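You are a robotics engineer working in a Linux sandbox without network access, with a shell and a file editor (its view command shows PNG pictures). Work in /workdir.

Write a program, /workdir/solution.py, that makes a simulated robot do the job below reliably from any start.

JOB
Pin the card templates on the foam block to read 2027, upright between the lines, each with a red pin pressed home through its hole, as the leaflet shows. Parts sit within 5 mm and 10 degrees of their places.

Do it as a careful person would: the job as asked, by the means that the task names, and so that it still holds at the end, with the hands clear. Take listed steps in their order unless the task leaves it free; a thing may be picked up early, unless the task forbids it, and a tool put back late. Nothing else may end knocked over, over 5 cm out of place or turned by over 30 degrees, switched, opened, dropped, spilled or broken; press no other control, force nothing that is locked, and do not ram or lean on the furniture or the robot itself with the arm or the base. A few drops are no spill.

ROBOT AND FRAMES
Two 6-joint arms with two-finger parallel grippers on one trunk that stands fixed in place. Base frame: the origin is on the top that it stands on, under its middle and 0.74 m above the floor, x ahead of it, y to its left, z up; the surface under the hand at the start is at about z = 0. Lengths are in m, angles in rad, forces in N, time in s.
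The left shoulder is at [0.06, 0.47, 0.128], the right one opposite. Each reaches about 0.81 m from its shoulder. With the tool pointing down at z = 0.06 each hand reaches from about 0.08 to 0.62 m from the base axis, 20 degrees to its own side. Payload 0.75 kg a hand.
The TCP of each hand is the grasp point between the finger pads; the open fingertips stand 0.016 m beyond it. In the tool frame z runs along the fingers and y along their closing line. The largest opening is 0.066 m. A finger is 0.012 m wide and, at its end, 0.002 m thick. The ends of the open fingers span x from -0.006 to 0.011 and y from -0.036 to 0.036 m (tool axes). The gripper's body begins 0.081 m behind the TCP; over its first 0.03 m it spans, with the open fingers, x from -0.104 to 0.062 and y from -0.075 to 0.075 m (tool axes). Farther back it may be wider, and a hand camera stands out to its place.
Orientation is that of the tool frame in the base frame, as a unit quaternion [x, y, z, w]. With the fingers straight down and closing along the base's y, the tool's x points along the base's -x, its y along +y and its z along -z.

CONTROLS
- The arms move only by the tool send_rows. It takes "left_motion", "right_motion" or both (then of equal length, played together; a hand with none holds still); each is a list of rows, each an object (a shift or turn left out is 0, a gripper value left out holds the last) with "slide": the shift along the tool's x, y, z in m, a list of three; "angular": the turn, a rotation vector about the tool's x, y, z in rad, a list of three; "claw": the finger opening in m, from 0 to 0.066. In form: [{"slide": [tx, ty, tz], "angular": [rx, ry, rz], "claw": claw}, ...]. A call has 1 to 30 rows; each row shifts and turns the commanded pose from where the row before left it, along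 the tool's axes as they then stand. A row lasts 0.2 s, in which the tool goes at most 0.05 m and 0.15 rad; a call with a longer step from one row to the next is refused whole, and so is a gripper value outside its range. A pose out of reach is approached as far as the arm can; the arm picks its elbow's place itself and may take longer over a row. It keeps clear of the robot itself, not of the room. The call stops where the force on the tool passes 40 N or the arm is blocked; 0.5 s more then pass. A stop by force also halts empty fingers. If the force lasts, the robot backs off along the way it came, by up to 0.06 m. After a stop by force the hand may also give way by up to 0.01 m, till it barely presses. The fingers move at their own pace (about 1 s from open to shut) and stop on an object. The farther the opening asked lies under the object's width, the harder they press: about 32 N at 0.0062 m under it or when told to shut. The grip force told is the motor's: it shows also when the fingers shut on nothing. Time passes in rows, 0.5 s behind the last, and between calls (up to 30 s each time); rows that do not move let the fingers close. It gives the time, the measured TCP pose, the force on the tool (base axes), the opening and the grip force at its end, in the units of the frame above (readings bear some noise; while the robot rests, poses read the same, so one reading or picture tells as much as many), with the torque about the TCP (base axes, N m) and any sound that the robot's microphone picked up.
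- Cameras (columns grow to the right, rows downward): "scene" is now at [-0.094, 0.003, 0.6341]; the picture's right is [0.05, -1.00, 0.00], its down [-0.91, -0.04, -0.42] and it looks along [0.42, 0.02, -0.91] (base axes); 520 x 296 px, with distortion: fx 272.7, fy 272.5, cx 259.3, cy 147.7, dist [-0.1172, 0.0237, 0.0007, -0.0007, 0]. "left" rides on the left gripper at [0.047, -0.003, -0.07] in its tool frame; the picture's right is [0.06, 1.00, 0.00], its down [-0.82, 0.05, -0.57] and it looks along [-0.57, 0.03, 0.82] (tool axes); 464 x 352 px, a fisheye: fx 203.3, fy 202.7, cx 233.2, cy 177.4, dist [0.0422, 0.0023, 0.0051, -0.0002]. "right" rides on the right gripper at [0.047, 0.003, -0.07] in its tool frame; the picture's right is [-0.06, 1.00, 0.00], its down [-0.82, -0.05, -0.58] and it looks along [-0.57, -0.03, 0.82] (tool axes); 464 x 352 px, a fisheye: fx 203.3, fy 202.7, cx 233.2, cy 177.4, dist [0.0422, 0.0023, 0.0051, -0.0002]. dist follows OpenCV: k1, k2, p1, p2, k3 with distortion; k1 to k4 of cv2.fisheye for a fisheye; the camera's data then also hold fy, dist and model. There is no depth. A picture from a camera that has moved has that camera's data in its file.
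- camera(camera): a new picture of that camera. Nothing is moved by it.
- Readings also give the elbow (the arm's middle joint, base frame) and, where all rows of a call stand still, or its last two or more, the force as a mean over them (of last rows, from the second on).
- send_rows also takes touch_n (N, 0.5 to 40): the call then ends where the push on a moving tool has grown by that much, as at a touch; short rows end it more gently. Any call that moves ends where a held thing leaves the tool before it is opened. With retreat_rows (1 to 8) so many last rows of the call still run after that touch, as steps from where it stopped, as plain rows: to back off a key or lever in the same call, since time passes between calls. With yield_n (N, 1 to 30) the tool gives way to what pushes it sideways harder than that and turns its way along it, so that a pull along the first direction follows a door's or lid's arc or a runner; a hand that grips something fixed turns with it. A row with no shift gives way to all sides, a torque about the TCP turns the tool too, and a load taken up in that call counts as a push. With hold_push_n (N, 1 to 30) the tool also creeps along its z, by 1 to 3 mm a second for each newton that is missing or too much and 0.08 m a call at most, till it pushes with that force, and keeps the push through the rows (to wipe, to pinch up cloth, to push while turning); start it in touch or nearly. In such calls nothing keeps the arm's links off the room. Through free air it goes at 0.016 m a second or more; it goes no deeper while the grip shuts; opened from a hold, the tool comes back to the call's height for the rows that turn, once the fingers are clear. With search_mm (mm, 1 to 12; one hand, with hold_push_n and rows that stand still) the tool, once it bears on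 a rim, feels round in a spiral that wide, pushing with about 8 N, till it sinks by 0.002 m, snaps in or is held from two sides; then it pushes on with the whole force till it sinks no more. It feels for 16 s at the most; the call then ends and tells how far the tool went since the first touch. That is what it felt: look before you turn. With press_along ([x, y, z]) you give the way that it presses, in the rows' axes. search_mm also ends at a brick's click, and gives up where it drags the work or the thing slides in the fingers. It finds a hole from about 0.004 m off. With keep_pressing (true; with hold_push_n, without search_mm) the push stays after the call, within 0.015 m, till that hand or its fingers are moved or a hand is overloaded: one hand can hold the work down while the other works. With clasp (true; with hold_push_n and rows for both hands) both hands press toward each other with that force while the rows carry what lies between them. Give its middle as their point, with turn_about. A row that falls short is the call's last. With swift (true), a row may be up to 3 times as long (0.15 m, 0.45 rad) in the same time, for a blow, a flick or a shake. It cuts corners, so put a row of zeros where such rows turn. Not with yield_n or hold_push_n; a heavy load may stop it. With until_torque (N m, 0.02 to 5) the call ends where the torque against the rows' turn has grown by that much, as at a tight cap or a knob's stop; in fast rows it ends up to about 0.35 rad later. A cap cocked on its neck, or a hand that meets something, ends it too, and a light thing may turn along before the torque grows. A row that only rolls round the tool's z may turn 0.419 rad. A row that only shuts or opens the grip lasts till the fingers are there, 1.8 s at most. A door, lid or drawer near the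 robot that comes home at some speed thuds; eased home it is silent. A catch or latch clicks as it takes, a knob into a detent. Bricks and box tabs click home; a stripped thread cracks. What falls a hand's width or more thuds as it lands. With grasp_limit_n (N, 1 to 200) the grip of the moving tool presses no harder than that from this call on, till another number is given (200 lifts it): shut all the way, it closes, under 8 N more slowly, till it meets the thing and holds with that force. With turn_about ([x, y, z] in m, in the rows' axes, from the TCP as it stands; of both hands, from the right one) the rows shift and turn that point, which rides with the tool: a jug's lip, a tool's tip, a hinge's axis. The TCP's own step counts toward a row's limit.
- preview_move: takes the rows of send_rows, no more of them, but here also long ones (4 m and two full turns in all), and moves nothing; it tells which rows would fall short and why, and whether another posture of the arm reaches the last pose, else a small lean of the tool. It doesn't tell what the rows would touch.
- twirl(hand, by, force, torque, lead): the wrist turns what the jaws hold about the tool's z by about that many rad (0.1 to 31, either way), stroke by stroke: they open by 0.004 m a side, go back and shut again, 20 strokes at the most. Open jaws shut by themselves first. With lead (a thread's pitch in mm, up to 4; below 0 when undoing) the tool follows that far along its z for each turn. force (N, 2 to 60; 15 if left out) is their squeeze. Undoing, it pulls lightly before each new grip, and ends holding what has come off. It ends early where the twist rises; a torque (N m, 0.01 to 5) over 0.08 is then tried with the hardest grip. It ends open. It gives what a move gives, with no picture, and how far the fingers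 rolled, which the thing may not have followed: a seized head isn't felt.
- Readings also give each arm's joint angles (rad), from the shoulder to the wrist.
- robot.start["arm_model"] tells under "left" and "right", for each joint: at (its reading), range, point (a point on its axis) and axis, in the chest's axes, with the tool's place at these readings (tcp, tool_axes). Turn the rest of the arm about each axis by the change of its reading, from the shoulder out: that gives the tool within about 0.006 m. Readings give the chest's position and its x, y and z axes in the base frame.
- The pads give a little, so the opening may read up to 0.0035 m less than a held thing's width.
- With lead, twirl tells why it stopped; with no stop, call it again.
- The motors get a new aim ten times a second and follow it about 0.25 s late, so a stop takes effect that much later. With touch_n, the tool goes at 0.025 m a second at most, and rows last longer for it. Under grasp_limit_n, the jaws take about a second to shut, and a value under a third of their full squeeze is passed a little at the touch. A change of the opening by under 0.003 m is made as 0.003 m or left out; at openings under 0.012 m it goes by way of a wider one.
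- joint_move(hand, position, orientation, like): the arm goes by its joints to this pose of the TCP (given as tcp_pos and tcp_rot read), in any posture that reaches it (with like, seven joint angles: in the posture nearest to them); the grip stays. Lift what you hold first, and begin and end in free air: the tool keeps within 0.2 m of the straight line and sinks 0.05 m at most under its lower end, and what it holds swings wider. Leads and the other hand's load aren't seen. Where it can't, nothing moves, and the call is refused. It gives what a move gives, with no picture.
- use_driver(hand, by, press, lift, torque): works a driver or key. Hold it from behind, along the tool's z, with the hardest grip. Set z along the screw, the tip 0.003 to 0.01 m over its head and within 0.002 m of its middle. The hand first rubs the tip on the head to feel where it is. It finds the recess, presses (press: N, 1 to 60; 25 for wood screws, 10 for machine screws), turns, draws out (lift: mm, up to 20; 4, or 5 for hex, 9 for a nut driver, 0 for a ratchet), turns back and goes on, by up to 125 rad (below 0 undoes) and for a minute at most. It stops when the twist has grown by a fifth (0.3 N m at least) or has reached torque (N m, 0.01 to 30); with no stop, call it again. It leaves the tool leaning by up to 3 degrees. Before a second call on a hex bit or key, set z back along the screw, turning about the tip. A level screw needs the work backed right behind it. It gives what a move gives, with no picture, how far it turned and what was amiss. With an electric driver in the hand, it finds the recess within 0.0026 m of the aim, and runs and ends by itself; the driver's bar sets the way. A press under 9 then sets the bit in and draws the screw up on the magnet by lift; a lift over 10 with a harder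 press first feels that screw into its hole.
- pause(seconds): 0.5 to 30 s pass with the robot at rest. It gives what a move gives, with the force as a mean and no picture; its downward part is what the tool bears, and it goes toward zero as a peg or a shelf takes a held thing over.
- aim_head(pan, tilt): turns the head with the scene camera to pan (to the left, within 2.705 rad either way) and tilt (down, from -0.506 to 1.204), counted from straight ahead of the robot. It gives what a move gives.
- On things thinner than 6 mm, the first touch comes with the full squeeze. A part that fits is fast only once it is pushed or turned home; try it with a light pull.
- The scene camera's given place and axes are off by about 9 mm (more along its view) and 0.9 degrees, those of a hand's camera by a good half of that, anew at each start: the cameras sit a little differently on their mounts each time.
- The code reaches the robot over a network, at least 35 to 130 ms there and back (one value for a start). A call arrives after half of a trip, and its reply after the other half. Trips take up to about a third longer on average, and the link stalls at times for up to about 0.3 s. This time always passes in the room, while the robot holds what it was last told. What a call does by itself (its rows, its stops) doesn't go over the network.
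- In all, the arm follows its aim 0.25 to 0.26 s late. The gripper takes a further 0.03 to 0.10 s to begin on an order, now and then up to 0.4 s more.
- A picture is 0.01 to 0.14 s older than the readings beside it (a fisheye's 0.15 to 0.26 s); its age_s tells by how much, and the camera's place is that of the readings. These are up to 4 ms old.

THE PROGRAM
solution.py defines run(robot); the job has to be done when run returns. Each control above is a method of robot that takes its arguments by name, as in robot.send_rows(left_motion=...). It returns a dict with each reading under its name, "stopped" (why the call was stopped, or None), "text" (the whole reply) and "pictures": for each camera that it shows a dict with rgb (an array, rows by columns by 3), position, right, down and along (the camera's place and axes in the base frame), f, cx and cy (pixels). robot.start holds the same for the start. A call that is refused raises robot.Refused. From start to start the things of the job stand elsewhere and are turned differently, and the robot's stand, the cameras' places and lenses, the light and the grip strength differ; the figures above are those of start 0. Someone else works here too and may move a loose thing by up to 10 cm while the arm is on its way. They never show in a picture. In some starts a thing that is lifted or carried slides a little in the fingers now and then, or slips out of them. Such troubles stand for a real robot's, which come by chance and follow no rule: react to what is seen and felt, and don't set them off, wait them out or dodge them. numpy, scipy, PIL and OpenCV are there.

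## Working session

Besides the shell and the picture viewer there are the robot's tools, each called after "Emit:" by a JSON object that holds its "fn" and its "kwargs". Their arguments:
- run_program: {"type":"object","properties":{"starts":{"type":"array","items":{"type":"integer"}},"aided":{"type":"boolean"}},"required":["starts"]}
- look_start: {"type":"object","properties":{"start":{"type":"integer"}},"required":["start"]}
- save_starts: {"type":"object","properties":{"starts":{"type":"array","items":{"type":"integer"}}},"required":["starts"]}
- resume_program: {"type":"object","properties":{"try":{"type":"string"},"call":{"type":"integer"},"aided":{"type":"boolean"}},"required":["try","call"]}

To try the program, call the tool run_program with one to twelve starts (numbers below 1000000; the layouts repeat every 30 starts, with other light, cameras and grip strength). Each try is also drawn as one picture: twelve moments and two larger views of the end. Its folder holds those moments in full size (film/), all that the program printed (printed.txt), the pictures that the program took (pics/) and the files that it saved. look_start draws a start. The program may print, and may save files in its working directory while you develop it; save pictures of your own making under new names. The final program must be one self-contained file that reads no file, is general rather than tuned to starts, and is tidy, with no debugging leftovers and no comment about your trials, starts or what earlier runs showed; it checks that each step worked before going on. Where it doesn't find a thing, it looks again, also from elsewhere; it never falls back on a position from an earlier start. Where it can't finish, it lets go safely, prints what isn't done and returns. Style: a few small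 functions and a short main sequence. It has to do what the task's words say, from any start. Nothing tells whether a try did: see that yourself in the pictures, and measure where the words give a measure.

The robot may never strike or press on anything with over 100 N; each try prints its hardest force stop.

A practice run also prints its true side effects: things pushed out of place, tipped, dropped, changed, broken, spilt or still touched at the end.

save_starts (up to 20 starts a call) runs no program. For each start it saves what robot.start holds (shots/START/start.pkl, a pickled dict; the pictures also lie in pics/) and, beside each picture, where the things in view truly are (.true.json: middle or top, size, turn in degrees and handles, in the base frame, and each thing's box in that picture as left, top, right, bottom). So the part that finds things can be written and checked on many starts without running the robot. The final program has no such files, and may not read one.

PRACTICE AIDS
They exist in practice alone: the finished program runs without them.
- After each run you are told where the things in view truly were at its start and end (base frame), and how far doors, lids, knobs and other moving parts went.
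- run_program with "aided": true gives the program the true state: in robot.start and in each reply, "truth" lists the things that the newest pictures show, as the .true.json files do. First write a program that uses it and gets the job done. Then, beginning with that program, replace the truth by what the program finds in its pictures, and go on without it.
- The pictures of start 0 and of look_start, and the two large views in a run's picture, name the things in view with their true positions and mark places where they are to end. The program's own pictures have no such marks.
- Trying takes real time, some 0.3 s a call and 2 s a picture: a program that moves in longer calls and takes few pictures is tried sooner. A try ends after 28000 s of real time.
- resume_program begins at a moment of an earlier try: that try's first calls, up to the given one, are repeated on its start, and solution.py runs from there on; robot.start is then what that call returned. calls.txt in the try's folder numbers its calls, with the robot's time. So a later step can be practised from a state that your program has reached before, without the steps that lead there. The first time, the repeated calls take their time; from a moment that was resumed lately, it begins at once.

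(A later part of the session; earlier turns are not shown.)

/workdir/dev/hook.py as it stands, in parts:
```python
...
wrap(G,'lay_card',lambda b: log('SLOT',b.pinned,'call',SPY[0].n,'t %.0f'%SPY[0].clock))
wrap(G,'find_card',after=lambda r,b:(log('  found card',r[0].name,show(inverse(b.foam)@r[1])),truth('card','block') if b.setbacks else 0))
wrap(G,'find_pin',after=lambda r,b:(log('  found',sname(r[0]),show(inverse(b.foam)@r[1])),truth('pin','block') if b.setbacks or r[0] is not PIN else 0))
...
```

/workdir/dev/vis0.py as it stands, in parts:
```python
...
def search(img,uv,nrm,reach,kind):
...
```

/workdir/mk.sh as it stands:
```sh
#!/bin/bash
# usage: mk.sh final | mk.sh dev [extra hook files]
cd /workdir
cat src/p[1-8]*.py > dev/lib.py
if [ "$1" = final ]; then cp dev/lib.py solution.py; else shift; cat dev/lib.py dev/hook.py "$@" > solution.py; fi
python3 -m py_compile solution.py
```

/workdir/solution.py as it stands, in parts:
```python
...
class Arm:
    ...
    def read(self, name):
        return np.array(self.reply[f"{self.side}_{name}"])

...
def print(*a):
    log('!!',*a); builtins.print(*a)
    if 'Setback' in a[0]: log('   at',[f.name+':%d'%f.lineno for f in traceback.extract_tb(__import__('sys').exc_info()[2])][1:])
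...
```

```bash
cd /workdir; for d in runs/051_*; do grep -E "set_down|found card|  pick|  miss|  grip|Setback|RESULT card 3" $d/log.txt | awk -v d=$d '/found card/{f=$0} /pick right [27] w/{p=$0; getline m; getline g; print d, f, p, m, g} /RESULT card 3/{print "      ",$0}' ; done 2>&1 | sed -E 's/ +/ /g; s/runs\///; s/call [0-9]+//; s/found card//' | cut -c1-200; grep -c "inhand" runs/051_*/log.txt; grep -h "END" runs/051_*/log.txt
```

```text
051_start162  7 (118.0 183.1 -35.0 | -0.0 -0.0 -89.6) pick right 7 w 46 h-89 l34  miss [-0.9 -1.2 -1.9] F [1.1 2.1 2.3] grip 45.3 8.7
 RESULT card 3 [-0. 1.] yaw 0.5 True
051_start163  7 (115.7 182.1 -35.0 | 0.0 0.0 -89.1) pick right 7 w 46 h-88 l34  miss [1. 0.5 0. ] F [0.1 1.3 2. ] grip 45.1 8.5
 RESULT card 3 [-0.6 1.5] yaw 0.5 True
051_start166  7 (116.0 185.3 -34.9 | -0.0 0.0 -89.9) pick right 7 w 46 h-90 l34  miss [-0.3 0.5 0.7] F [1.4 4.3 1.1] grip 45.3 8.0
 RESULT card 3 [-0.9 1.3] yaw 0.4 True
051_start167  7 (117.6 182.3 -35.0 | 0.0 0.0 -89.4) pick right 7 w 46 h-89 l34  miss [0.7 1.4 1. ] F [0.2 1.9 2. ] grip 45.4 8.0
 RESULT card 3 [1.8 1.3] yaw 0.1 False
051_start167  7 (117.6 182.3 -35.0 | 0.0 0.0 -89.4) pick right 7 w 14 h-26 l19  miss [-0. -0.1 2.8] F [-1.2 0.6 2.7] grip 13.5 8.4
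 RESULT card 3 [ 0.2 -0.6] yaw -0.6 True
051_start169  7 (118.5 183.9 -34.9 | -0.0 0.0 -89.2) pick right 7 w 46 h-88 l34  miss [-0.1 -0.5 -1.4] F [0.5 2. 2.1] grip 45.1 8.5
 RESULT card 3 [1.6 0.4] yaw 0.3 True
051_start170  7 (116.7 182.6 -35.0 | 0.0 0.0 -90.0) pick right 7 w 46 h-89 l34  miss [ 0.3 -0.8 -0.6] F [0. 3. 1.2] grip 45.3 8.0
 RESULT card 3 [2. 0.7] yaw 1.0 False
051_start170  7 (116.7 182.6 -35.0 | 0.0 0.0 -90.0) pick right 7 w 14 h-25 l19  miss [-0.3 0.5 2.8] F [-0.7 1.3 2.8] grip 13.6 8.0
 RESULT card 3 [0. 0.1] yaw -0.7 True
051_start182  7 (115.0 183.7 -35.0 | 0.0 0.0 -89.7) pick right 7 w 46 h-90 l34  miss [-0. 0.2 0.3] F [0.3 1.2 2.8] grip 45.2 8.1
 RESULT card 3 [-0.3 1. ] yaw 1.0 True
051_start188  2 (112.1 175.9 -35.0 | 0.0 0.0 -93.7) pick right 2 w 44 h-93 l34  miss [ 0.6 -0.4 -0.2] F [-0.1 1.4 2.7] grip 43.1 8.4
051_start188  7 (115.1 185.4 -35.0 | 0.0 0.0 -82.2) pick right 7 w 46 h-82 l34  miss [ 0.2 -0. -1.5] F [-1.5 -1.8 2. ] grip 45.3 7.9
 RESULT card 3 [0.1 0.9] yaw 0.5 True
051_start190  7 (114.3 185.6 -35.0 | -0.0 0.0 -89.8) pick right 7 w 46 h-89 l34  miss [-0.2 -0.1 0. ] F [0.6 1.2 2.2] grip 45.2 8.0
 RESULT card 3 [1.5 1.4] yaw 0.9 False
051_start190  7 (114.3 185.6 -35.0 | -0.0 0.0 -89.8) pick right 7 w 14 h91 l19  miss [ 0.9 -0.4 3.7] F [-0.1 1.9 4.9] grip 13.4 8.1
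 RESULT card 3 [-0.5 -0.2] yaw -0.2 True
051_start191  2 (114.3 175.7 -35.0 | 0.0 0.0 -89.8) pick right 2 w 44 h-89 l34  miss [-0.8 -0.1 -1.6] F [-0.9 -0.4 1.7] grip 42.9 8.3
051_start191  7 (116.3 185.0 -34.9 | 0.0 0.0 -89.8) pick right 7 w 46 h-89 l34  miss [-0.3 -0.2 -0. ] F [0.6 1.7 1.7] grip 45.2 8.8
 RESULT card 3 [-0.6 1. ] yaw 0.6 True
051_start218  2 (113.1 174.7 -35.0 | 0.0 0.0 -89.6) pick right 2 w 44 h-89 l34  miss [-0.4 -1.1 -2.1] F [-1. -1.2 1.4] grip 43.3 9.2
051_start218  7 (116.2 184.8 -35.0 | 0.0 0.0 -89.7) pick right 7 w 46 h-89 l34  miss [ 0.7 -0.3 -0.2] F [-0.8 1.7 1.5] grip 45.2 8.1
 RESULT card 3 [0.6 1.2] yaw 0.5 True
051_start221  2 (113.2 174.4 -35.0 | 0.0 0.0 -89.6) pick right 2 w 44 h-89 l34  miss [ 0.4 -0.2 0.4] F [0.7 1.5 2.4] grip 42.9 9.0
051_start221  7 (115.8 183.8 -35.0 | 0.0 0.0 -89.8) pick right 7 w 46 h-89 l34  miss [-0.1 -0.4 0.3] F [-3.7 -5.8 0.6] grip 45.2 9.7
 RESULT card 3 [0.9 1. ] yaw 1.1 True
runs/051_start162/log.txt:2
runs/051_start163/log.txt:3
runs/051_start166/log.txt:2
runs/051_start167/log.txt:2
runs/051_start169/log.txt:4
runs/051_start170/log.txt:2
runs/051_start182/log.txt:2
runs/051_start188/log.txt:3
runs/051_start190/log.txt:3
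runs/051_start191/log.txt:3
runs/051_start218/log.txt:2
runs/051_start221/log.txt:2
END cpu 58 views 128 t 601
END cpu 59 views 128 t 590
END cpu 58 views 128 t 601
END cpu 63 views 137 t 656
END cpu 61 views 130 t 610
END cpu 63 views 137 t 621
END cpu 59 views 128 t 616
END cpu 66 views 135 t 663
END cpu 63 views 137 t 645
END cpu 66 views 135 t 659
END cpu 67 views 136 t 688
END cpu 68 views 143 t 677
```

View /workdir/runs/051_start221/film.png

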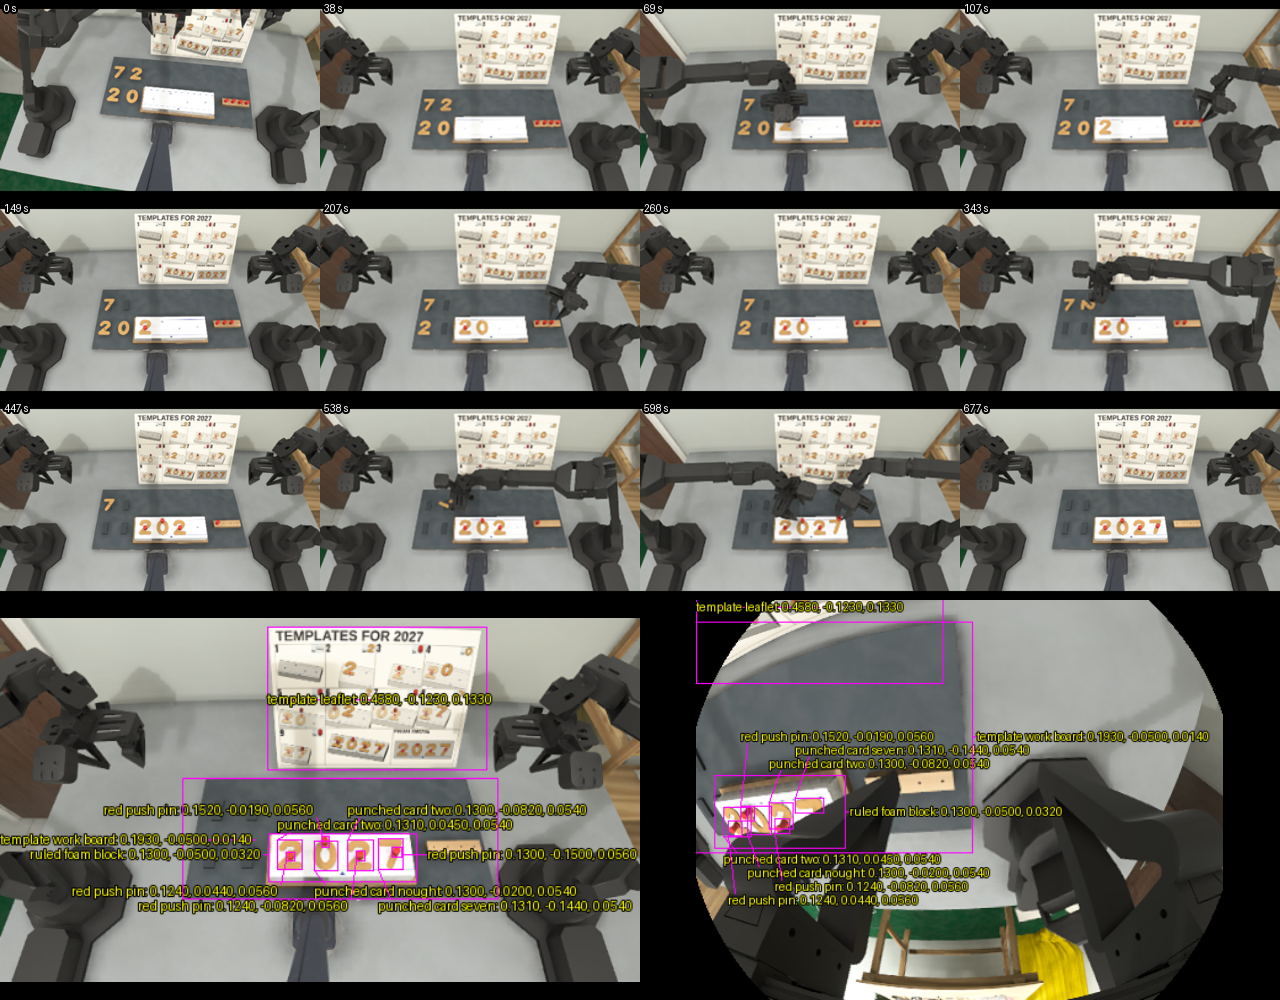

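```bash
cd /workdir && ./mk.sh final && mkdir -p old/c19 && cp -r src old/c19/ && cp solution.py old/c19/solution_final.py && python3 - <<'E'
import ast,re,collections
src=open('/workdir/solution.py').read()
t=ast.parse(src)
names=collections.Counter(re.findall(r'[A-Za-z_][A-Za-z_0-9]*',src))
defs=set()
for n in ast.walk(t):
    if isinstance(n,(ast.FunctionDef,ast.ClassDef)): defs.add(n.name)
    elif isinstance(n,ast.Name) and isinstance(n.ctx,ast.Store): defs.add(n.id)
    elif isinstance(n,ast.Attribute) and isinstance(n.ctx,ast.Store): defs.add(n.attr)
    elif isinstance(n,ast.alias): defs.add(n.asname or n.name)
print('once:',[d for d in defs if names[d]<2])
print('long:',[(i+1,len(l)) for i,l in enumerate(src.split('\n')) if len(l)>120])
print('longest funcs:',sorted([(n.end_lineno-n.lineno+1,n.name) for n in ast.walk(t) if isinstance(n,ast.FunctionDef)])[-6:])
print([l for l in src.split('\n') if re.search(r'open\(|pickle|truth|trial|debug|start [0-9]|imwrite',l)])
print([l.strip() for l in src.split('\n') if 'print(' in l])
E
wc -l solution.py; sed -n '/^def pick/,/^def carrying_ways/p' solution.py
```

```text
once: []
long: []
longest funcs: [(19, 'likely_poses'), (19, 'settle'), (19, 'straighten'), (21, 'steer_pin'), (22, 'lay_card'), (23, 'find_edges')]
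[]
['print(f"Trouble in taking the {arm.side} hand aside: {trouble}.")', 'print(f"Setback with {bench.pinned} digits pinned: {trouble}.")', 'print("All four digits are pinned upright." if done else']
1442 solution.py
def pick(bench, arm, shape, pose, grip, width):
    """Close in on a thing square to its face, measuring it anew on the way, and grip it."""
    tilt, up = tilt_of(pose) / DEG, pose[:3, 2]
    doubt = spread(0.01 + 0.3 * tilt, 2 + 0.1 * tilt, 2 + 0.1 * tilt, 0.7 + 0.2 * tilt)
    bench.misses.append(pose @ grip)
    bench.send_in(arm, pose @ grip, opening_for(width))
    for height in (45, 22):
        arm.move(shifted(pose @ grip, arm.slope(up) * height))
        pose = arm.look().expect(shape, pose, doubt, COARSE, shifts((8, 8), 8))
    for heights in ((12, 5), (0,)):
        arm.descend(FINGERTIP, tip_of(pose @ grip), heights, up)
        pose = arm.look().expect(shape, pose, doubt, least=0.4)
    for _ in range(3):
        lack = (tip_of(arm.pose) - tip_of(pose @ grip)) @ up
        free = bench.leeway(arm.pose, arm.opening) > 1 and arm.read("ft_force") @ up < 8
        if free and not -2.5 <= lack <= 1:
            arm.slide(-lack * arm.slope(up), 3, still=1)
    arm.grip(shape, pose, width)


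def opening_for(width):
    return min(width + 11, 66)


def grips_on(bench, shape, pose):
    """The grips on a lying thing, (tool pose, width), first those with room for the fingers below its edge.

    Without that room only the fingers' very tips get beside a card, and they hold just a single stroke.
    Fingers that would close right beside a rest lean far, so as not to catch it with their heels.
    """
    grips = []
    for flip, leans, (point, heading, width) in product((0, 180), shape.LEANS, shape.grips):
        spot = yawed((*point, shape.GRIP_HEIGHT), (heading + flip) * DEG)
        cramped = width > 20 and bench.leeway(pose @ spot @ tool_at((-12, 0, 0), 0, 0), width - 4) < 0
        for lean in sorted(leans, reverse=True) if cramped else leans:
            grip = spot @ tool_at((2, 0, 0), 0, lean)
            lack = np.ceil(max(-bench.leeway(pose @ grip, width, opening_for(width)), 0))
            slant = max(np.pi - tilt_of(pose @ grip), 40 * DEG)
            if width < 20 or not lack:
                grips.append((lack, slant, grip, width))
    return [grip[2:] for grip in sorted(grips, key=lambda grip: grip[:2])]


def carrying_ways(bench, shape, pose, goals):
```

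Emit:
{"fn": "run_program", "kwargs": {"starts": [300,301,303,304,305,306,307,309,314,315,318,321]}}

```text
start 300: the program ran to its end; ended at 867 s after 525 calls; force stops 0; side effects: none; picture: runs/052_start300/film.png
truly, at the start (base frame, m): punched card two middle [0.245, 0.182, 0.019], turned -90.0 degrees; punched card nought middle [0.141, 0.182, 0.019], turned -90.0 degrees; punched card two middle [0.141, 0.258, 0.019], turned -90.0 degrees; punched card seven middle [0.245, 0.258, 0.019], turned -90.0 degrees; red push pin middle [0.153, -0.186, 0.029], turned -90.0 degrees; red push pin middle [0.124, -0.213, 0.017], turned 16.0 degrees; red push pin middle [0.153, -0.242, 0.029], turned -90.0 degrees; red push pin middle [0.153, -0.27, 0.029], turned -90.0 degrees; template leaflet middle [0.445, -0.014, 0.133], turned -91.0 degrees; template work board middle [0.193, 0.0, 0.014], turned -90.0 degrees; ruled foam block middle [0.131, 0.0, 0.032], turned -90.0 degrees
truly, at the end (base frame, m): punched card two middle [0.132, 0.095, 0.054], turned -90.0 degrees; punched card nought middle [0.131, 0.03, 0.054], turned -86.0 degrees; punched card two middle [0.131, -0.032, 0.054], turned -89.0 degrees; punched card seven middle [0.132, -0.094, 0.054], turned -92.0 degrees; red push pin middle [0.125, -0.031, 0.056], turned -102.0 degrees; red push pin middle [0.131, -0.099, 0.056], turned -52.0 degrees; red push pin middle [0.153, 0.032, 0.056], turned -102.0 degrees; red push pin middle [0.124, 0.095, 0.056], turned -104.0 degrees; template work board middle [0.193, 0.0, 0.014], turned -90.0 degrees; ruled foam block middle [0.131, 0.0, 0.032], turned -90.0 degrees; template leaflet middle [0.445, -0.014, 0.133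], turned -91.0 degrees
Setback with 2 digits pinned: stopped in row 7 (left hand): the held thing left the tool; the commanded pose is now the measured one.
All four digits are pinned upright.

start 301: the program ran to its end; ended at 584 s after 398 calls; force stops 0; side effects: none; picture: runs/052_start301/film.png
truly, at the start (base frame, m): punched card two middle [0.245, 0.182, 0.019], turned -90.0 degrees; punched card nought middle [0.141, 0.182, 0.019], turned -90.0 degrees; punched card two middle [0.141, 0.258, 0.019], turned -90.0 degrees; punched card seven middle [0.245, 0.258, 0.019], turned -90.0 degrees; red push pin middle [0.153, -0.186, 0.029], turned -90.0 degrees; red push pin middle [0.153, -0.214, 0.029], turned -90.0 degrees; red push pin middle [0.153, -0.242, 0.029], turned -90.0 degrees; red push pin middle [0.153, -0.27, 0.029], turned -90.0 degrees; template leaflet middle [0.465, 0.002, 0.133], turned -93.0 degrees; template work board middle [0.193, 0.0, 0.014], turned -90.0 degrees; ruled foam block middle [0.131, 0.0, 0.032], turned -90.0 degrees
truly, at the end (base frame, m): punched card two middle [0.131, 0.093, 0.054], turned -89.0 degrees; punched card nought middle [0.131, 0.03, 0.054], turned -88.0 degrees; punched card two middle [0.131, -0.032, 0.054], turned -90.0 degrees; punched card seven middle [0.131, -0.095, 0.054], turned -90.0 degrees; red push pin middle [0.131, -0.1, 0.056], turned -101.0 degrees; red push pin middle [0.125, -0.032, 0.056], turned -101.0 degrees; red push pin middle [0.153, 0.031, 0.056], turned -101.0 degrees; red push pin middle [0.125, 0.094, 0.056], turned -102.0 degrees; template work board middle [0.193, 0.0, 0.014], turned -90.0 degrees; ruled foam block middle [0.131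, -0.001, 0.032], turned -90.0 degrees; template leaflet middle [0.465, 0.002, 0.133], turned -93.0 degrees
All four digits are pinned upright.

start 303: the program ran to its end; ended at 616 s after 397 calls; force stops 0; side effects: none; picture: runs/052_start303/film.png
truly, at the start (base frame, m): punched card two middle [0.245, 0.182, 0.019], turned -90.0 degrees; punched card nought middle [0.141, 0.182, 0.019], turned -90.0 degrees; punched card two middle [0.141, 0.258, 0.019], turned -90.0 degrees; punched card seven middle [0.245, 0.258, 0.019], turned -90.0 degrees; red push pin middle [0.153, -0.186, 0.029], turned -90.0 degrees; red push pin middle [0.153, -0.214, 0.029], turned -90.0 degrees; red push pin middle [0.153, -0.242, 0.029], turned -90.0 degrees; red push pin middle [0.153, -0.27, 0.029], turned -90.0 degrees; template leaflet middle [0.456, -0.03, 0.133], turned -94.0 degrees; template work board middle [0.193, 0.0, 0.014], turned -90.0 degrees; ruled foam block middle [0.131, 0.0, 0.032], turned -90.0 degrees
truly, at the end (base frame, m): punched card two middle [0.13, 0.094, 0.054], turned -90.0 degrees; punched card nought middle [0.13, 0.03, 0.054], turned -88.0 degrees; punched card two middle [0.131, -0.031, 0.054], turned -89.0 degrees; punched card seven middle [0.129, -0.095, 0.054], turned -91.0 degrees; red push pin middle [0.13, -0.1, 0.056], turned -102.0 degrees; red push pin middle [0.124, -0.032, 0.056], turned -101.0 degrees; red push pin middle [0.152, 0.031, 0.056], turned -101.0 degrees; red push pin middle [0.124, 0.094, 0.056], turned -101.0 degrees; template work board middle [0.193, 0.0, 0.014], turned -90.0 degrees; ruled foam block middle [0.13, -0.001, 0.032], turned -90.0 degrees; template leaflet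 middle [0.456, -0.03, 0.133], turned -94.0 degrees
All four digits are pinned upright.

start 304: the program ran to its end; ended at 613 s after 419 calls; force stops 0; side effects: none; picture: runs/052_start304/film.png
truly, at the start (base frame, m): punched card two middle [0.245, 0.182, 0.019], turned -90.0 degrees; punched card nought middle [0.141, 0.182, 0.019], turned -90.0 degrees; punched card two middle [0.141, 0.258, 0.019], turned -90.0 degrees; punched card seven middle [0.245, 0.258, 0.019], turned -90.0 degrees; red push pin middle [0.153, -0.186, 0.029], turned -90.0 degrees; red push pin middle [0.153, -0.214, 0.029], turned -90.0 degrees; red push pin middle [0.153, -0.242, 0.029], turned -90.0 degrees; red push pin middle [0.153, -0.27, 0.029], turned -90.0 degrees; template leaflet middle [0.445, 0.068, 0.133], turned -91.0 degrees; template work board middle [0.193, 0.0, 0.014], turned -90.0 degrees; ruled foam block middle [0.131, 0.0, 0.032], turned -90.0 degrees
truly, at the end (base frame, m): punched card two middle [0.131, 0.093, 0.054], turned -90.0 degrees; punched card nought middle [0.131, 0.029, 0.054], turned -88.0 degrees; punched card two middle [0.131, -0.033, 0.054], turned -89.0 degrees; punched card seven middle [0.13, -0.095, 0.054], turned -90.0 degrees; red push pin middle [0.131, -0.1, 0.056], turned -102.0 degrees; red push pin middle [0.125, -0.032, 0.056], turned -101.0 degrees; red push pin middle [0.153, 0.031, 0.056], turned -102.0 degrees; red push pin middle [0.125, 0.094, 0.056], turned -101.0 degrees; template leaflet middle [0.445, 0.068, 0.133], turned -91.0 degrees; template work board middle [0.193, 0.0, 0.014], turned -90.0 degrees; ruled foam block middle [0.131, -0.001, 0.032], turned -90.0 degrees
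All four digits are pinned upright.

start 305: the program ran to its end; ended at 572 s after 396 calls; force stops 0; side effects: none; picture: runs/052_start305/film.png
truly, at the start (base frame, m): punched card two middle [0.245, 0.182, 0.019], turned -90.0 degrees; punched card nought middle [0.141, 0.182, 0.019], turned -90.0 degrees; punched card two middle [0.141, 0.258, 0.019], turned -90.0 degrees; punched card seven middle [0.245, 0.258, 0.019], turned -90.0 degrees; red push pin middle [0.153, -0.186, 0.029], turned -90.0 degrees; red push pin middle [0.153, -0.214, 0.029], turned -90.0 degrees; red push pin middle [0.153, -0.242, 0.029], turned -90.0 degrees; red push pin middle [0.153, -0.27, 0.029], turned -90.0 degrees; template leaflet middle [0.479, 0.043, 0.133], turned -90.0 degrees; template work board middle [0.193, 0.0, 0.014], turned -90.0 degrees; ruled foam block middle [0.131, 0.0, 0.032], turned -90.0 degrees
truly, at the end (base frame, m): punched card two middle [0.132, 0.095, 0.054], turned -90.0 degrees; punched card nought middle [0.13, 0.031, 0.054], turned -89.0 degrees; punched card two middle [0.13, -0.031, 0.054], turned -90.0 degrees; punched card seven middle [0.131, -0.093, 0.054], turned -90.0 degrees; red push pin middle [0.131, -0.099, 0.056], turned -104.0 degrees; red push pin middle [0.125, -0.031, 0.056], turned -101.0 degrees; red push pin middle [0.152, 0.032, 0.056], turned -102.0 degrees; red push pin middle [0.124, 0.095, 0.056], turned -108.0 degrees; template leaflet middle [0.479, 0.043, 0.133], turned -90.0 degrees; ruled foam block middle [0.13, 0.001, 0.032], turned -90.0 degrees; template work board middle [0.193, 0.0, 0.014], turned -90.0 degrees
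All four digits are pinned upright.

start 306: the program ran to its end; ended at 490 s after 361 calls; force stops 0; side effects: none; picture: runs/052_start306/film.png
truly, at the start (base frame, m): punched card two middle [0.295, 0.232, 0.019], turned -90.0 degrees; punched card nought middle [0.191, 0.232, 0.019], turned -90.0 degrees; punched card two middle [0.191, 0.308, 0.019], turned -90.0 degrees; punched card seven middle [0.295, 0.308, 0.019], turned -90.0 degrees; red push pin middle [0.203, -0.136, 0.029], turned -90.0 degrees; red push pin middle [0.203, -0.164, 0.029], turned -90.0 degrees; red push pin middle [0.203, -0.192, 0.029], turned -90.0 degrees; red push pin middle [0.203, -0.22, 0.029], turned -90.0 degrees; template leaflet middle [0.53, 0.021, 0.133], turned -91.0 degrees; template work board middle [0.243, 0.05, 0.014], turned -90.0 degrees; ruled foam block middle [0.181, 0.05, 0.032], turned -90.0 degrees
truly, at the end (base frame, m): punched card two middle [0.181, 0.144, 0.054], turned -90.0 degrees; punched card nought middle [0.181, 0.08, 0.054], turned -89.0 degrees; punched card two middle [0.182, 0.019, 0.054], turned -91.0 degrees; punched card seven middle [0.182, -0.045, 0.054], turned -88.0 degrees; red push pin middle [0.181, -0.05, 0.056], turned -102.0 degrees; red push pin middle [0.175, 0.018, 0.056], turned -103.0 degrees; red push pin middle [0.203, 0.081, 0.056], turned -127.0 degrees; red push pin middle [0.175, 0.144, 0.056], turned -133.0 degrees; ruled foam block middle [0.181, 0.05, 0.032], turned -90.0 degrees; template work board middle [0.243, 0.05, 0.014], turned -90.0 degrees; template leaflet middle [0.53, 0.021, 0.133], turned -91.0 degrees
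All four digits are pinned upright.

start 307: the program ran to its end; ended at 1072 s after 668 calls; force stops 0; side effects: none; picture: runs/052_start307/film.png
truly, at the start (base frame, m): punched card two middle [0.245, 0.182, 0.019], turned -90.0 degrees; punched card nought middle [0.141, 0.182, 0.019], turned -90.0 degrees; punched card two middle [0.141, 0.258, 0.019], turned -90.0 degrees; punched card seven middle [0.245, 0.258, 0.019], turned -90.0 degrees; red push pin middle [0.153, -0.186, 0.029], turned -90.0 degrees; red push pin middle [0.153, -0.214, 0.029], turned -90.0 degrees; red push pin middle [0.153, -0.242, 0.029], turned -90.0 degrees; red push pin middle [0.153, -0.27, 0.029], turned -90.0 degrees; template leaflet middle [0.455, -0.032, 0.133], turned -87.0 degrees; template work board middle [0.193, 0.0, 0.014], turned -90.0 degrees; ruled foam block middle [0.131, 0.0, 0.032], turned -90.0 degrees
truly, at the end (base frame, m): punched card two middle [0.131, 0.093, 0.054], turned -90.0 degrees; punched card nought middle [0.129, 0.032, 0.054], turned -90.0 degrees; punched card two middle [0.13, -0.033, 0.054], turned -90.0 degrees; punched card seven middle [0.129, -0.095, 0.054], turned -89.0 degrees; red push pin middle [0.124, -0.032, 0.056], turned -101.0 degrees; red push pin middle [0.152, 0.031, 0.056], turned -102.0 degrees; red push pin middle [0.13, -0.1, 0.056], turned -141.0 degrees; red push pin middle [0.124, 0.094, 0.056], turned -102.0 degrees; template leaflet middle [0.455, -0.032, 0.133], turned -87.0 degrees; template work board middle [0.193, 0.0, 0.014], turned -90.0 degrees; ruled foam block middle [0.13, 0.0, 0.032], turned -90.0 degrees
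Setback with 1 digits pinned: the pin is not seen where it should be.
Setback with 1 digits pinned: the 0 has left its place.
Setback with 3 digits pinned: the right hand has no proper hold.
Setback with 3 digits pinned: the pin is not seen where it should be.
All four digits are pinned upright.

start 309: the program ran to its end; ended at 497 s after 361 calls; force stops 0; side effects: none; picture: runs/052_start309/film.png
truly, at the start (base frame, m): punched card two middle [0.245, 0.232, 0.019], turned -90.0 degrees; punched card nought middle [0.141, 0.232, 0.019], turned -90.0 degrees; punched card two middle [0.141, 0.308, 0.019], turned -90.0 degrees; punched card seven middle [0.245, 0.308, 0.019], turned -90.0 degrees; red push pin middle [0.153, -0.136, 0.029], turned -90.0 degrees; red push pin middle [0.153, -0.164, 0.029], turned -90.0 degrees; red push pin middle [0.153, -0.192, 0.029], turned -90.0 degrees; red push pin middle [0.153, -0.22, 0.029], turned -90.0 degrees; template leaflet middle [0.451, 0.013, 0.133], turned -91.0 degrees; template work board middle [0.193, 0.05, 0.014], turned -90.0 degrees; ruled foam block middle [0.131, 0.05, 0.032], turned -90.0 degrees
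truly, at the end (base frame, m): punched card two middle [0.132, 0.143, 0.054], turned -89.0 degrees; punched card nought middle [0.131, 0.08, 0.054], turned -88.0 degrees; punched card two middle [0.131, 0.019, 0.054], turned -89.0 degrees; punched card seven middle [0.131, -0.044, 0.054], turned -88.0 degrees; red push pin middle [0.131, -0.05, 0.056], turned -101.0 degrees; red push pin middle [0.125, 0.018, 0.056], turned -103.0 degrees; red push pin middle [0.153, 0.081, 0.056], turned -100.0 degrees; red push pin middle [0.125, 0.144, 0.056], turned -116.0 degrees; ruled foam block middle [0.131, 0.049, 0.032], turned -90.0 degrees; template work board middle [0.193, 0.05, 0.014], turned -90.0 degrees; template leaflet middle [0.451, 0.013, 0.133], turned -91.0 degrees
All four digits are pinned upright.

start 314: the program ran to its end; ended at 617 s after 407 calls; force stops 0; side effects: none; picture: runs/052_start314/film.png
truly, at the start (base frame, m): punched card two middle [0.245, 0.182, 0.019], turned -90.0 degrees; punched card nought middle [0.141, 0.182, 0.019], turned -90.0 degrees; punched card two middle [0.141, 0.258, 0.019], turned -90.0 degrees; punched card seven middle [0.245, 0.258, 0.019], turned -90.0 degrees; red push pin middle [0.153, -0.186, 0.029], turned -90.0 degrees; red push pin middle [0.153, -0.214, 0.029], turned -90.0 degrees; red push pin middle [0.153, -0.242, 0.029], turned -90.0 degrees; red push pin middle [0.153, -0.27, 0.029], turned -90.0 degrees; template leaflet middle [0.461, 0.06, 0.133], turned -85.0 degrees; template work board middle [0.193, 0.0, 0.014], turned -90.0 degrees; ruled foam block middle [0.131, 0.0, 0.032], turned -90.0 degrees
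truly, at the end (base frame, m): punched card two middle [0.132, 0.095, 0.054], turned -90.0 degrees; punched card nought middle [0.131, 0.031, 0.054], turned -89.0 degrees; punched card two middle [0.132, -0.032, 0.054], turned -90.0 degrees; punched card seven middle [0.132, -0.093, 0.054], turned -90.0 degrees; red push pin middle [0.132, -0.099, 0.056], turned -102.0 degrees; red push pin middle [0.126, -0.031, 0.056], turned -101.0 degrees; red push pin middle [0.154, 0.032, 0.056], turned -101.0 degrees; red push pin middle [0.126, 0.095, 0.056], turned -101.0 degrees; template leaflet middle [0.461, 0.06, 0.133], turned -85.0 degrees; template work board middle [0.193, 0.0, 0.014], turned -90.0 degrees; ruled foam block middle [0.132, 0.001, 0.032], turned -90.0 degrees
All four digits are pinned upright.

start 315: the program ran to its end; ended at 537 s after 370 calls; force stops 0; side effects: none; picture: runs/052_start315/film.png
truly, at the start (base frame, m): punched card two middle [0.295, 0.182, 0.019], turned -90.0 degrees; punched card nought middle [0.191, 0.182, 0.019], turned -90.0 degrees; punched card two middle [0.191, 0.258, 0.019], turned -90.0 degrees; punched card seven middle [0.295, 0.258, 0.019], turned -90.0 degrees; red push pin middle [0.203, -0.186, 0.029], turned -90.0 degrees; red push pin middle [0.203, -0.214, 0.029], turned -90.0 degrees; red push pin middle [0.203, -0.242, 0.029], turned -90.0 degrees; red push pin middle [0.203, -0.27, 0.029], turned -90.0 degrees; template leaflet middle [0.509, -0.053, 0.133], turned -86.0 degrees; template work board middle [0.243, 0.0, 0.014], turned -90.0 degrees; ruled foam block middle [0.181, 0.0, 0.032], turned -90.0 degrees
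truly, at the end (base frame, m): punched card two middle [0.181, 0.093, 0.054], turned -92.0 degrees; punched card nought middle [0.181, 0.029, 0.054], turned -88.0 degrees; punched card two middle [0.18, -0.032, 0.054], turned -89.0 degrees; punched card seven middle [0.18, -0.094, 0.054], turned -89.0 degrees; red push pin middle [0.18, -0.1, 0.056], turned -102.0 degrees; red push pin middle [0.174, -0.032, 0.056], turned -102.0 degrees; red push pin middle [0.202, 0.031, 0.056], turned -102.0 degrees; red push pin middle [0.174, 0.094, 0.056], turned -105.0 degrees; ruled foam block middle [0.18, -0.001, 0.032], turned -90.0 degrees; template work board middle [0.243, 0.0, 0.014], turned -90.0 degrees; template leaflet middle [0.509, -0.053, 0.133], turned -86.0 degrees
All four digits are pinned upright.

start 318: the program ran to its end; ended at 527 s after 365 calls; force stops 0; side effects: none; picture: runs/052_start318/film.png
truly, at the start (base frame, m): punched card two middle [0.245, 0.232, 0.019], turned -90.0 degrees; punched card nought middle [0.141, 0.232, 0.019], turned -90.0 degrees; punched card two middle [0.141, 0.308, 0.019], turned -90.0 degrees; punched card seven middle [0.245, 0.308, 0.019], turned -90.0 degrees; red push pin middle [0.153, -0.136, 0.029], turned -90.0 degrees; red push pin middle [0.153, -0.164, 0.029], turned -90.0 degrees; red push pin middle [0.153, -0.192, 0.029], turned -90.0 degrees; red push pin middle [0.153, -0.22, 0.029], turned -90.0 degrees; template leaflet middle [0.458, 0.035, 0.133], turned -91.0 degrees; ruled foam block middle [0.131, 0.05, 0.032], turned -90.0 degrees; template work board middle [0.193, 0.05, 0.014], turned -90.0 degrees; snowflake leaflet middle [0.469, -0.874, 0.213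], turned -90.0 degrees
truly, at the end (base frame, m): punched card two middle [0.132, 0.144, 0.054], turned -90.0 degrees; punched card nought middle [0.132, 0.08, 0.054], turned -90.0 degrees; punched card two middle [0.131, 0.017, 0.054], turned -92.0 degrees; punched card seven middle [0.132, -0.045, 0.054], turned -88.0 degrees; red push pin middle [0.132, -0.05, 0.056], turned -101.0 degrees; red push pin middle [0.126, 0.018, 0.056], turned -101.0 degrees; red push pin middle [0.154, 0.081, 0.056], turned -101.0 degrees; red push pin middle [0.126, 0.144, 0.056], turned -100.0 degrees; template work board middle [0.193, 0.05, 0.014], turned -90.0 degrees; ruled foam block middle [0.132, 0.049, 0.032], turned -90.0 degrees; template leaflet middle [0.458, 0.035, 0.133], turned -91.0 degrees
All four digits are pinned upright.

start 321: the program ran to its end; ended at 500 s after 361 calls; force stops 0; side effects: none; picture: runs/052_start321/film.png
truly, at the start (base frame, m): punched card two middle [0.295, 0.182, 0.019], turned -90.0 degrees; punched card nought middle [0.191, 0.182, 0.019], turned -90.0 degrees; punched card two middle [0.191, 0.258, 0.019], turned -90.0 degrees; punched card seven middle [0.295, 0.258, 0.019], turned -90.0 degrees; red push pin middle [0.203, -0.186, 0.029], turned -90.0 degrees; red push pin middle [0.203, -0.214, 0.029], turned -90.0 degrees; red push pin middle [0.203, -0.242, 0.029], turned -90.0 degrees; red push pin middle [0.203, -0.27, 0.029], turned -90.0 degrees; template leaflet middle [0.511, 0.024, 0.133], turned -88.0 degrees; template work board middle [0.243, 0.0, 0.014], turned -90.0 degrees; ruled foam block middle [0.181, 0.0, 0.032], turned -90.0 degrees
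truly, at the end (base frame, m): punched card two middle [0.181, 0.094, 0.054], turned -89.0 degrees; punched card nought middle [0.18, 0.03, 0.054], turned -88.0 degrees; punched card two middle [0.181, -0.032, 0.054], turned -89.0 degrees; punched card seven middle [0.18, -0.094, 0.054], turned -88.0 degrees; red push pin middle [0.181, -0.1, 0.056], turned -113.0 degrees; red push pin middle [0.175, -0.032, 0.056], turned -101.0 degrees; red push pin middle [0.203, 0.031, 0.056], turned -101.0 degrees; red push pin middle [0.175, 0.094, 0.056], turned -105.0 degrees; ruled foam block middle [0.181, -0.001, 0.032], turned -90.0 degrees; template work board middle [0.243, 0.0, 0.014], turned -90.0 degrees; template leaflet middle [0.511, 0.024, 0.133], turned -88.0 degrees
All four digits are pinned upright.
```

View /workdir/runs/052_start307/film.png

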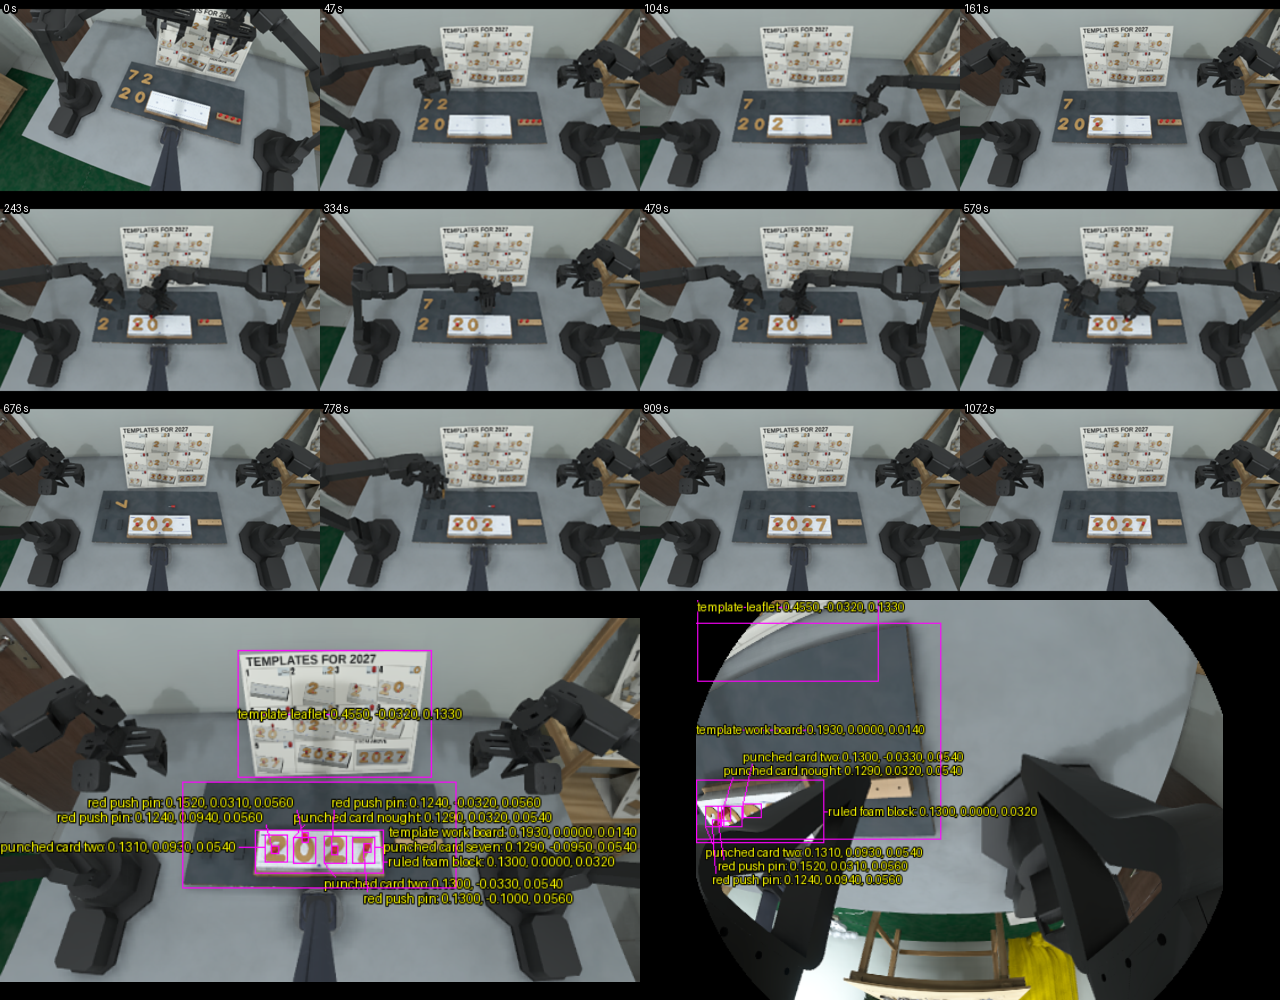

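View /workdir/runs/052_start300/film.png

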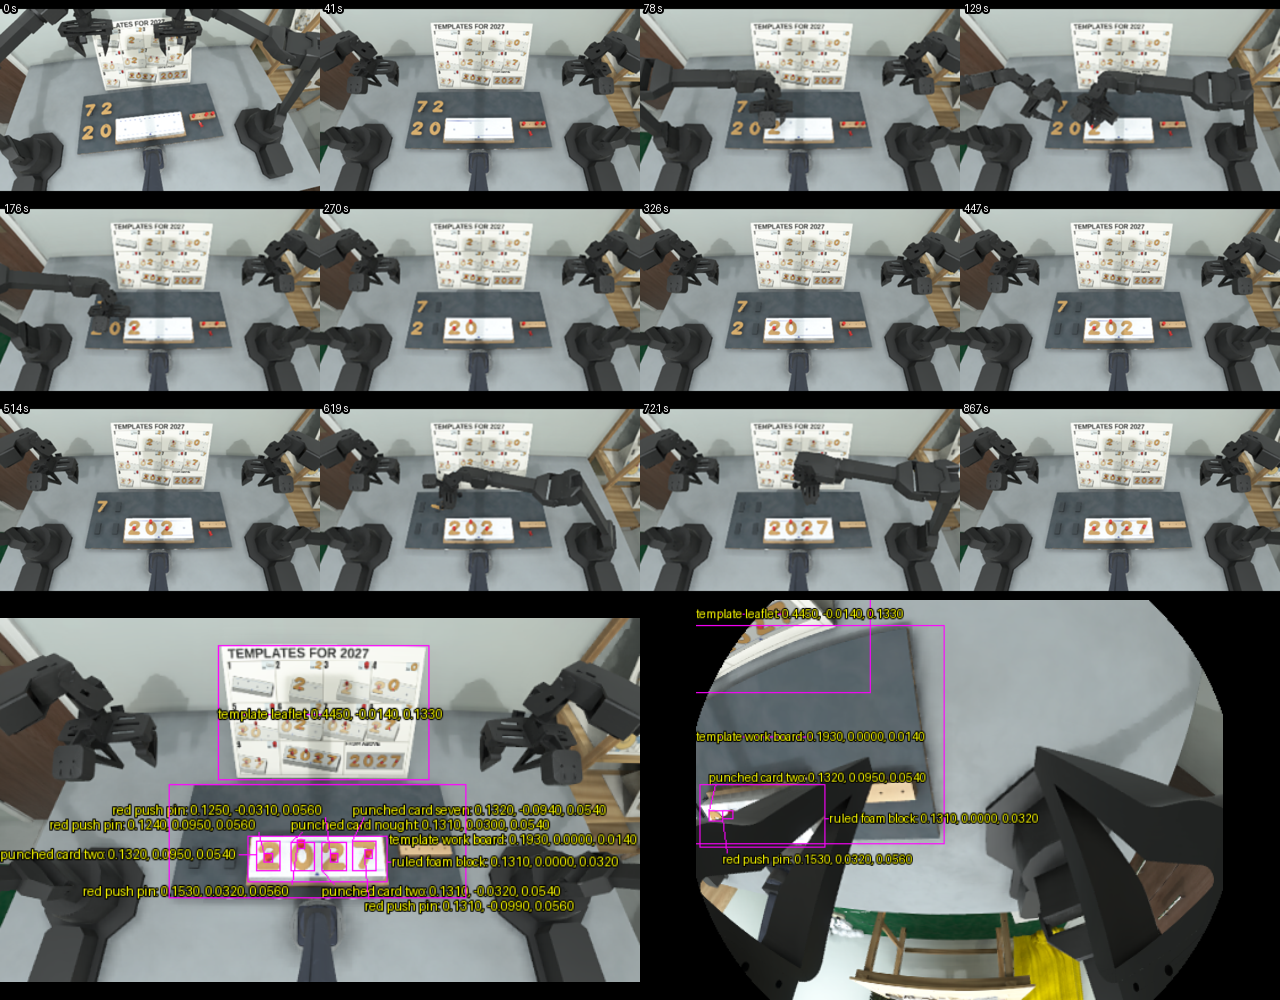

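```bash
cd /workdir; ls runs/052_start307 runs/052_start307/pics | head -30; ls runs/052_start307/pics | wc -l; head -5 runs/052_start307/calls.txt | cut -c1-300; grep -n -i "thud\|left the tool\|stopped\|heard" runs/052_start307/calls.txt runs/052_start300/calls.txt | cut -c1-200 | head -30; cat dev/mont.py
```

```text
runs/052_start307:
calls.txt
film
film.png
pics
printed.txt
solution.py

runs/052_start307/pics:
000_left.json
000_left.png
000_right.json
000_right.png
000_scene.json
000_scene.png
008_scene.json
008_scene.png
010_right.json
010_right.png
013_right.json
013_right.png
014_right.json
014_right.png
018_left.json
018_left.png
020_left.json
020_left.png
021_left.json
021_left.png
025_scene.json
412
1 6.6 s send_rows
2 8.8 s send_rows
3 15.4 s send_rows
4 17.4 s send_rows
5 18.6 s aim_head
import sys,cv2,numpy as np
def mont(files,out,cols=3,s=1.0,crop=None):
    ims=[]
    for f in files:
        im=cv2.imread(f) if isinstance(f,str) else f
        if crop: im=im[crop[1]:crop[3],crop[0]:crop[2]]
        im=cv2.resize(im,None,fx=s,fy=s,interpolation=cv2.INTER_CUBIC)
        if isinstance(f,str): cv2.putText(im,f.split('/')[-1][:-4],(3,14),0,0.5,(0,255,255),1)
        ims.append(im)
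    H=max(i.shape[0] for i in ims);W=max(i.shape[1] for i in ims)
    rows=(len(ims)+cols-1)//cols
    o=np.zeros((rows*H,cols*W,3),np.uint8)
    for k,i in enumerate(ims): o[k//cols*H:k//cols*H+i.shape[0],k%cols*W:k%cols*W+i.shape[1]]=i
    cv2.imwrite(out,o)
if __name__=='__main__':
    a=sys.argv
    crop=None
    if a[4].startswith('c'): crop=[int(x) for x in a[4][1:].split(',')]; del a[4]
    mont(a[4:],a[1],int(a[2]),float(a[3]),crop)
```

```bash
cd /workdir && ls runs/052_start307/pics/*scene.png | xargs -n1 basename | tr '\n' ' '; python3 dev/mont.py /tmp/m.png 4 1.3 c130,110,390,230 $(ls runs/052_start307/pics/*scene.png | tail -n +3); echo; ls runs/052_start300/pics/*scene.png | xargs -n1 basename | tr '\n' ' '; python3 dev/mont.py /tmp/m2.png 4 1.3 c130,110,390,230 $(ls runs/052_start300/pics/*scene.png | tail -n +3)
```

```text
000_scene.png 008_scene.png 025_scene.png 067_scene.png 129_scene.png 168_scene.png 220_scene.png 229_scene.png 235_scene.png 265_scene.png 299_scene.png 307_scene.png 371_scene.png 408_scene.png 458_scene.png 492_scene.png 516_scene.png 524_scene.png 557_scene.png 596_scene.png 609_scene.png 617_scene.png 623_scene.png 653_scene.png 
000_scene.png 008_scene.png 026_scene.png 068_scene.png 124_scene.png 163_scene.png 215_scene.png 239_scene.png 248_scene.png 280_scene.png 320_scene.png 369_scene.png 407_scene.png 474_scene.png 507_scene.png 
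```

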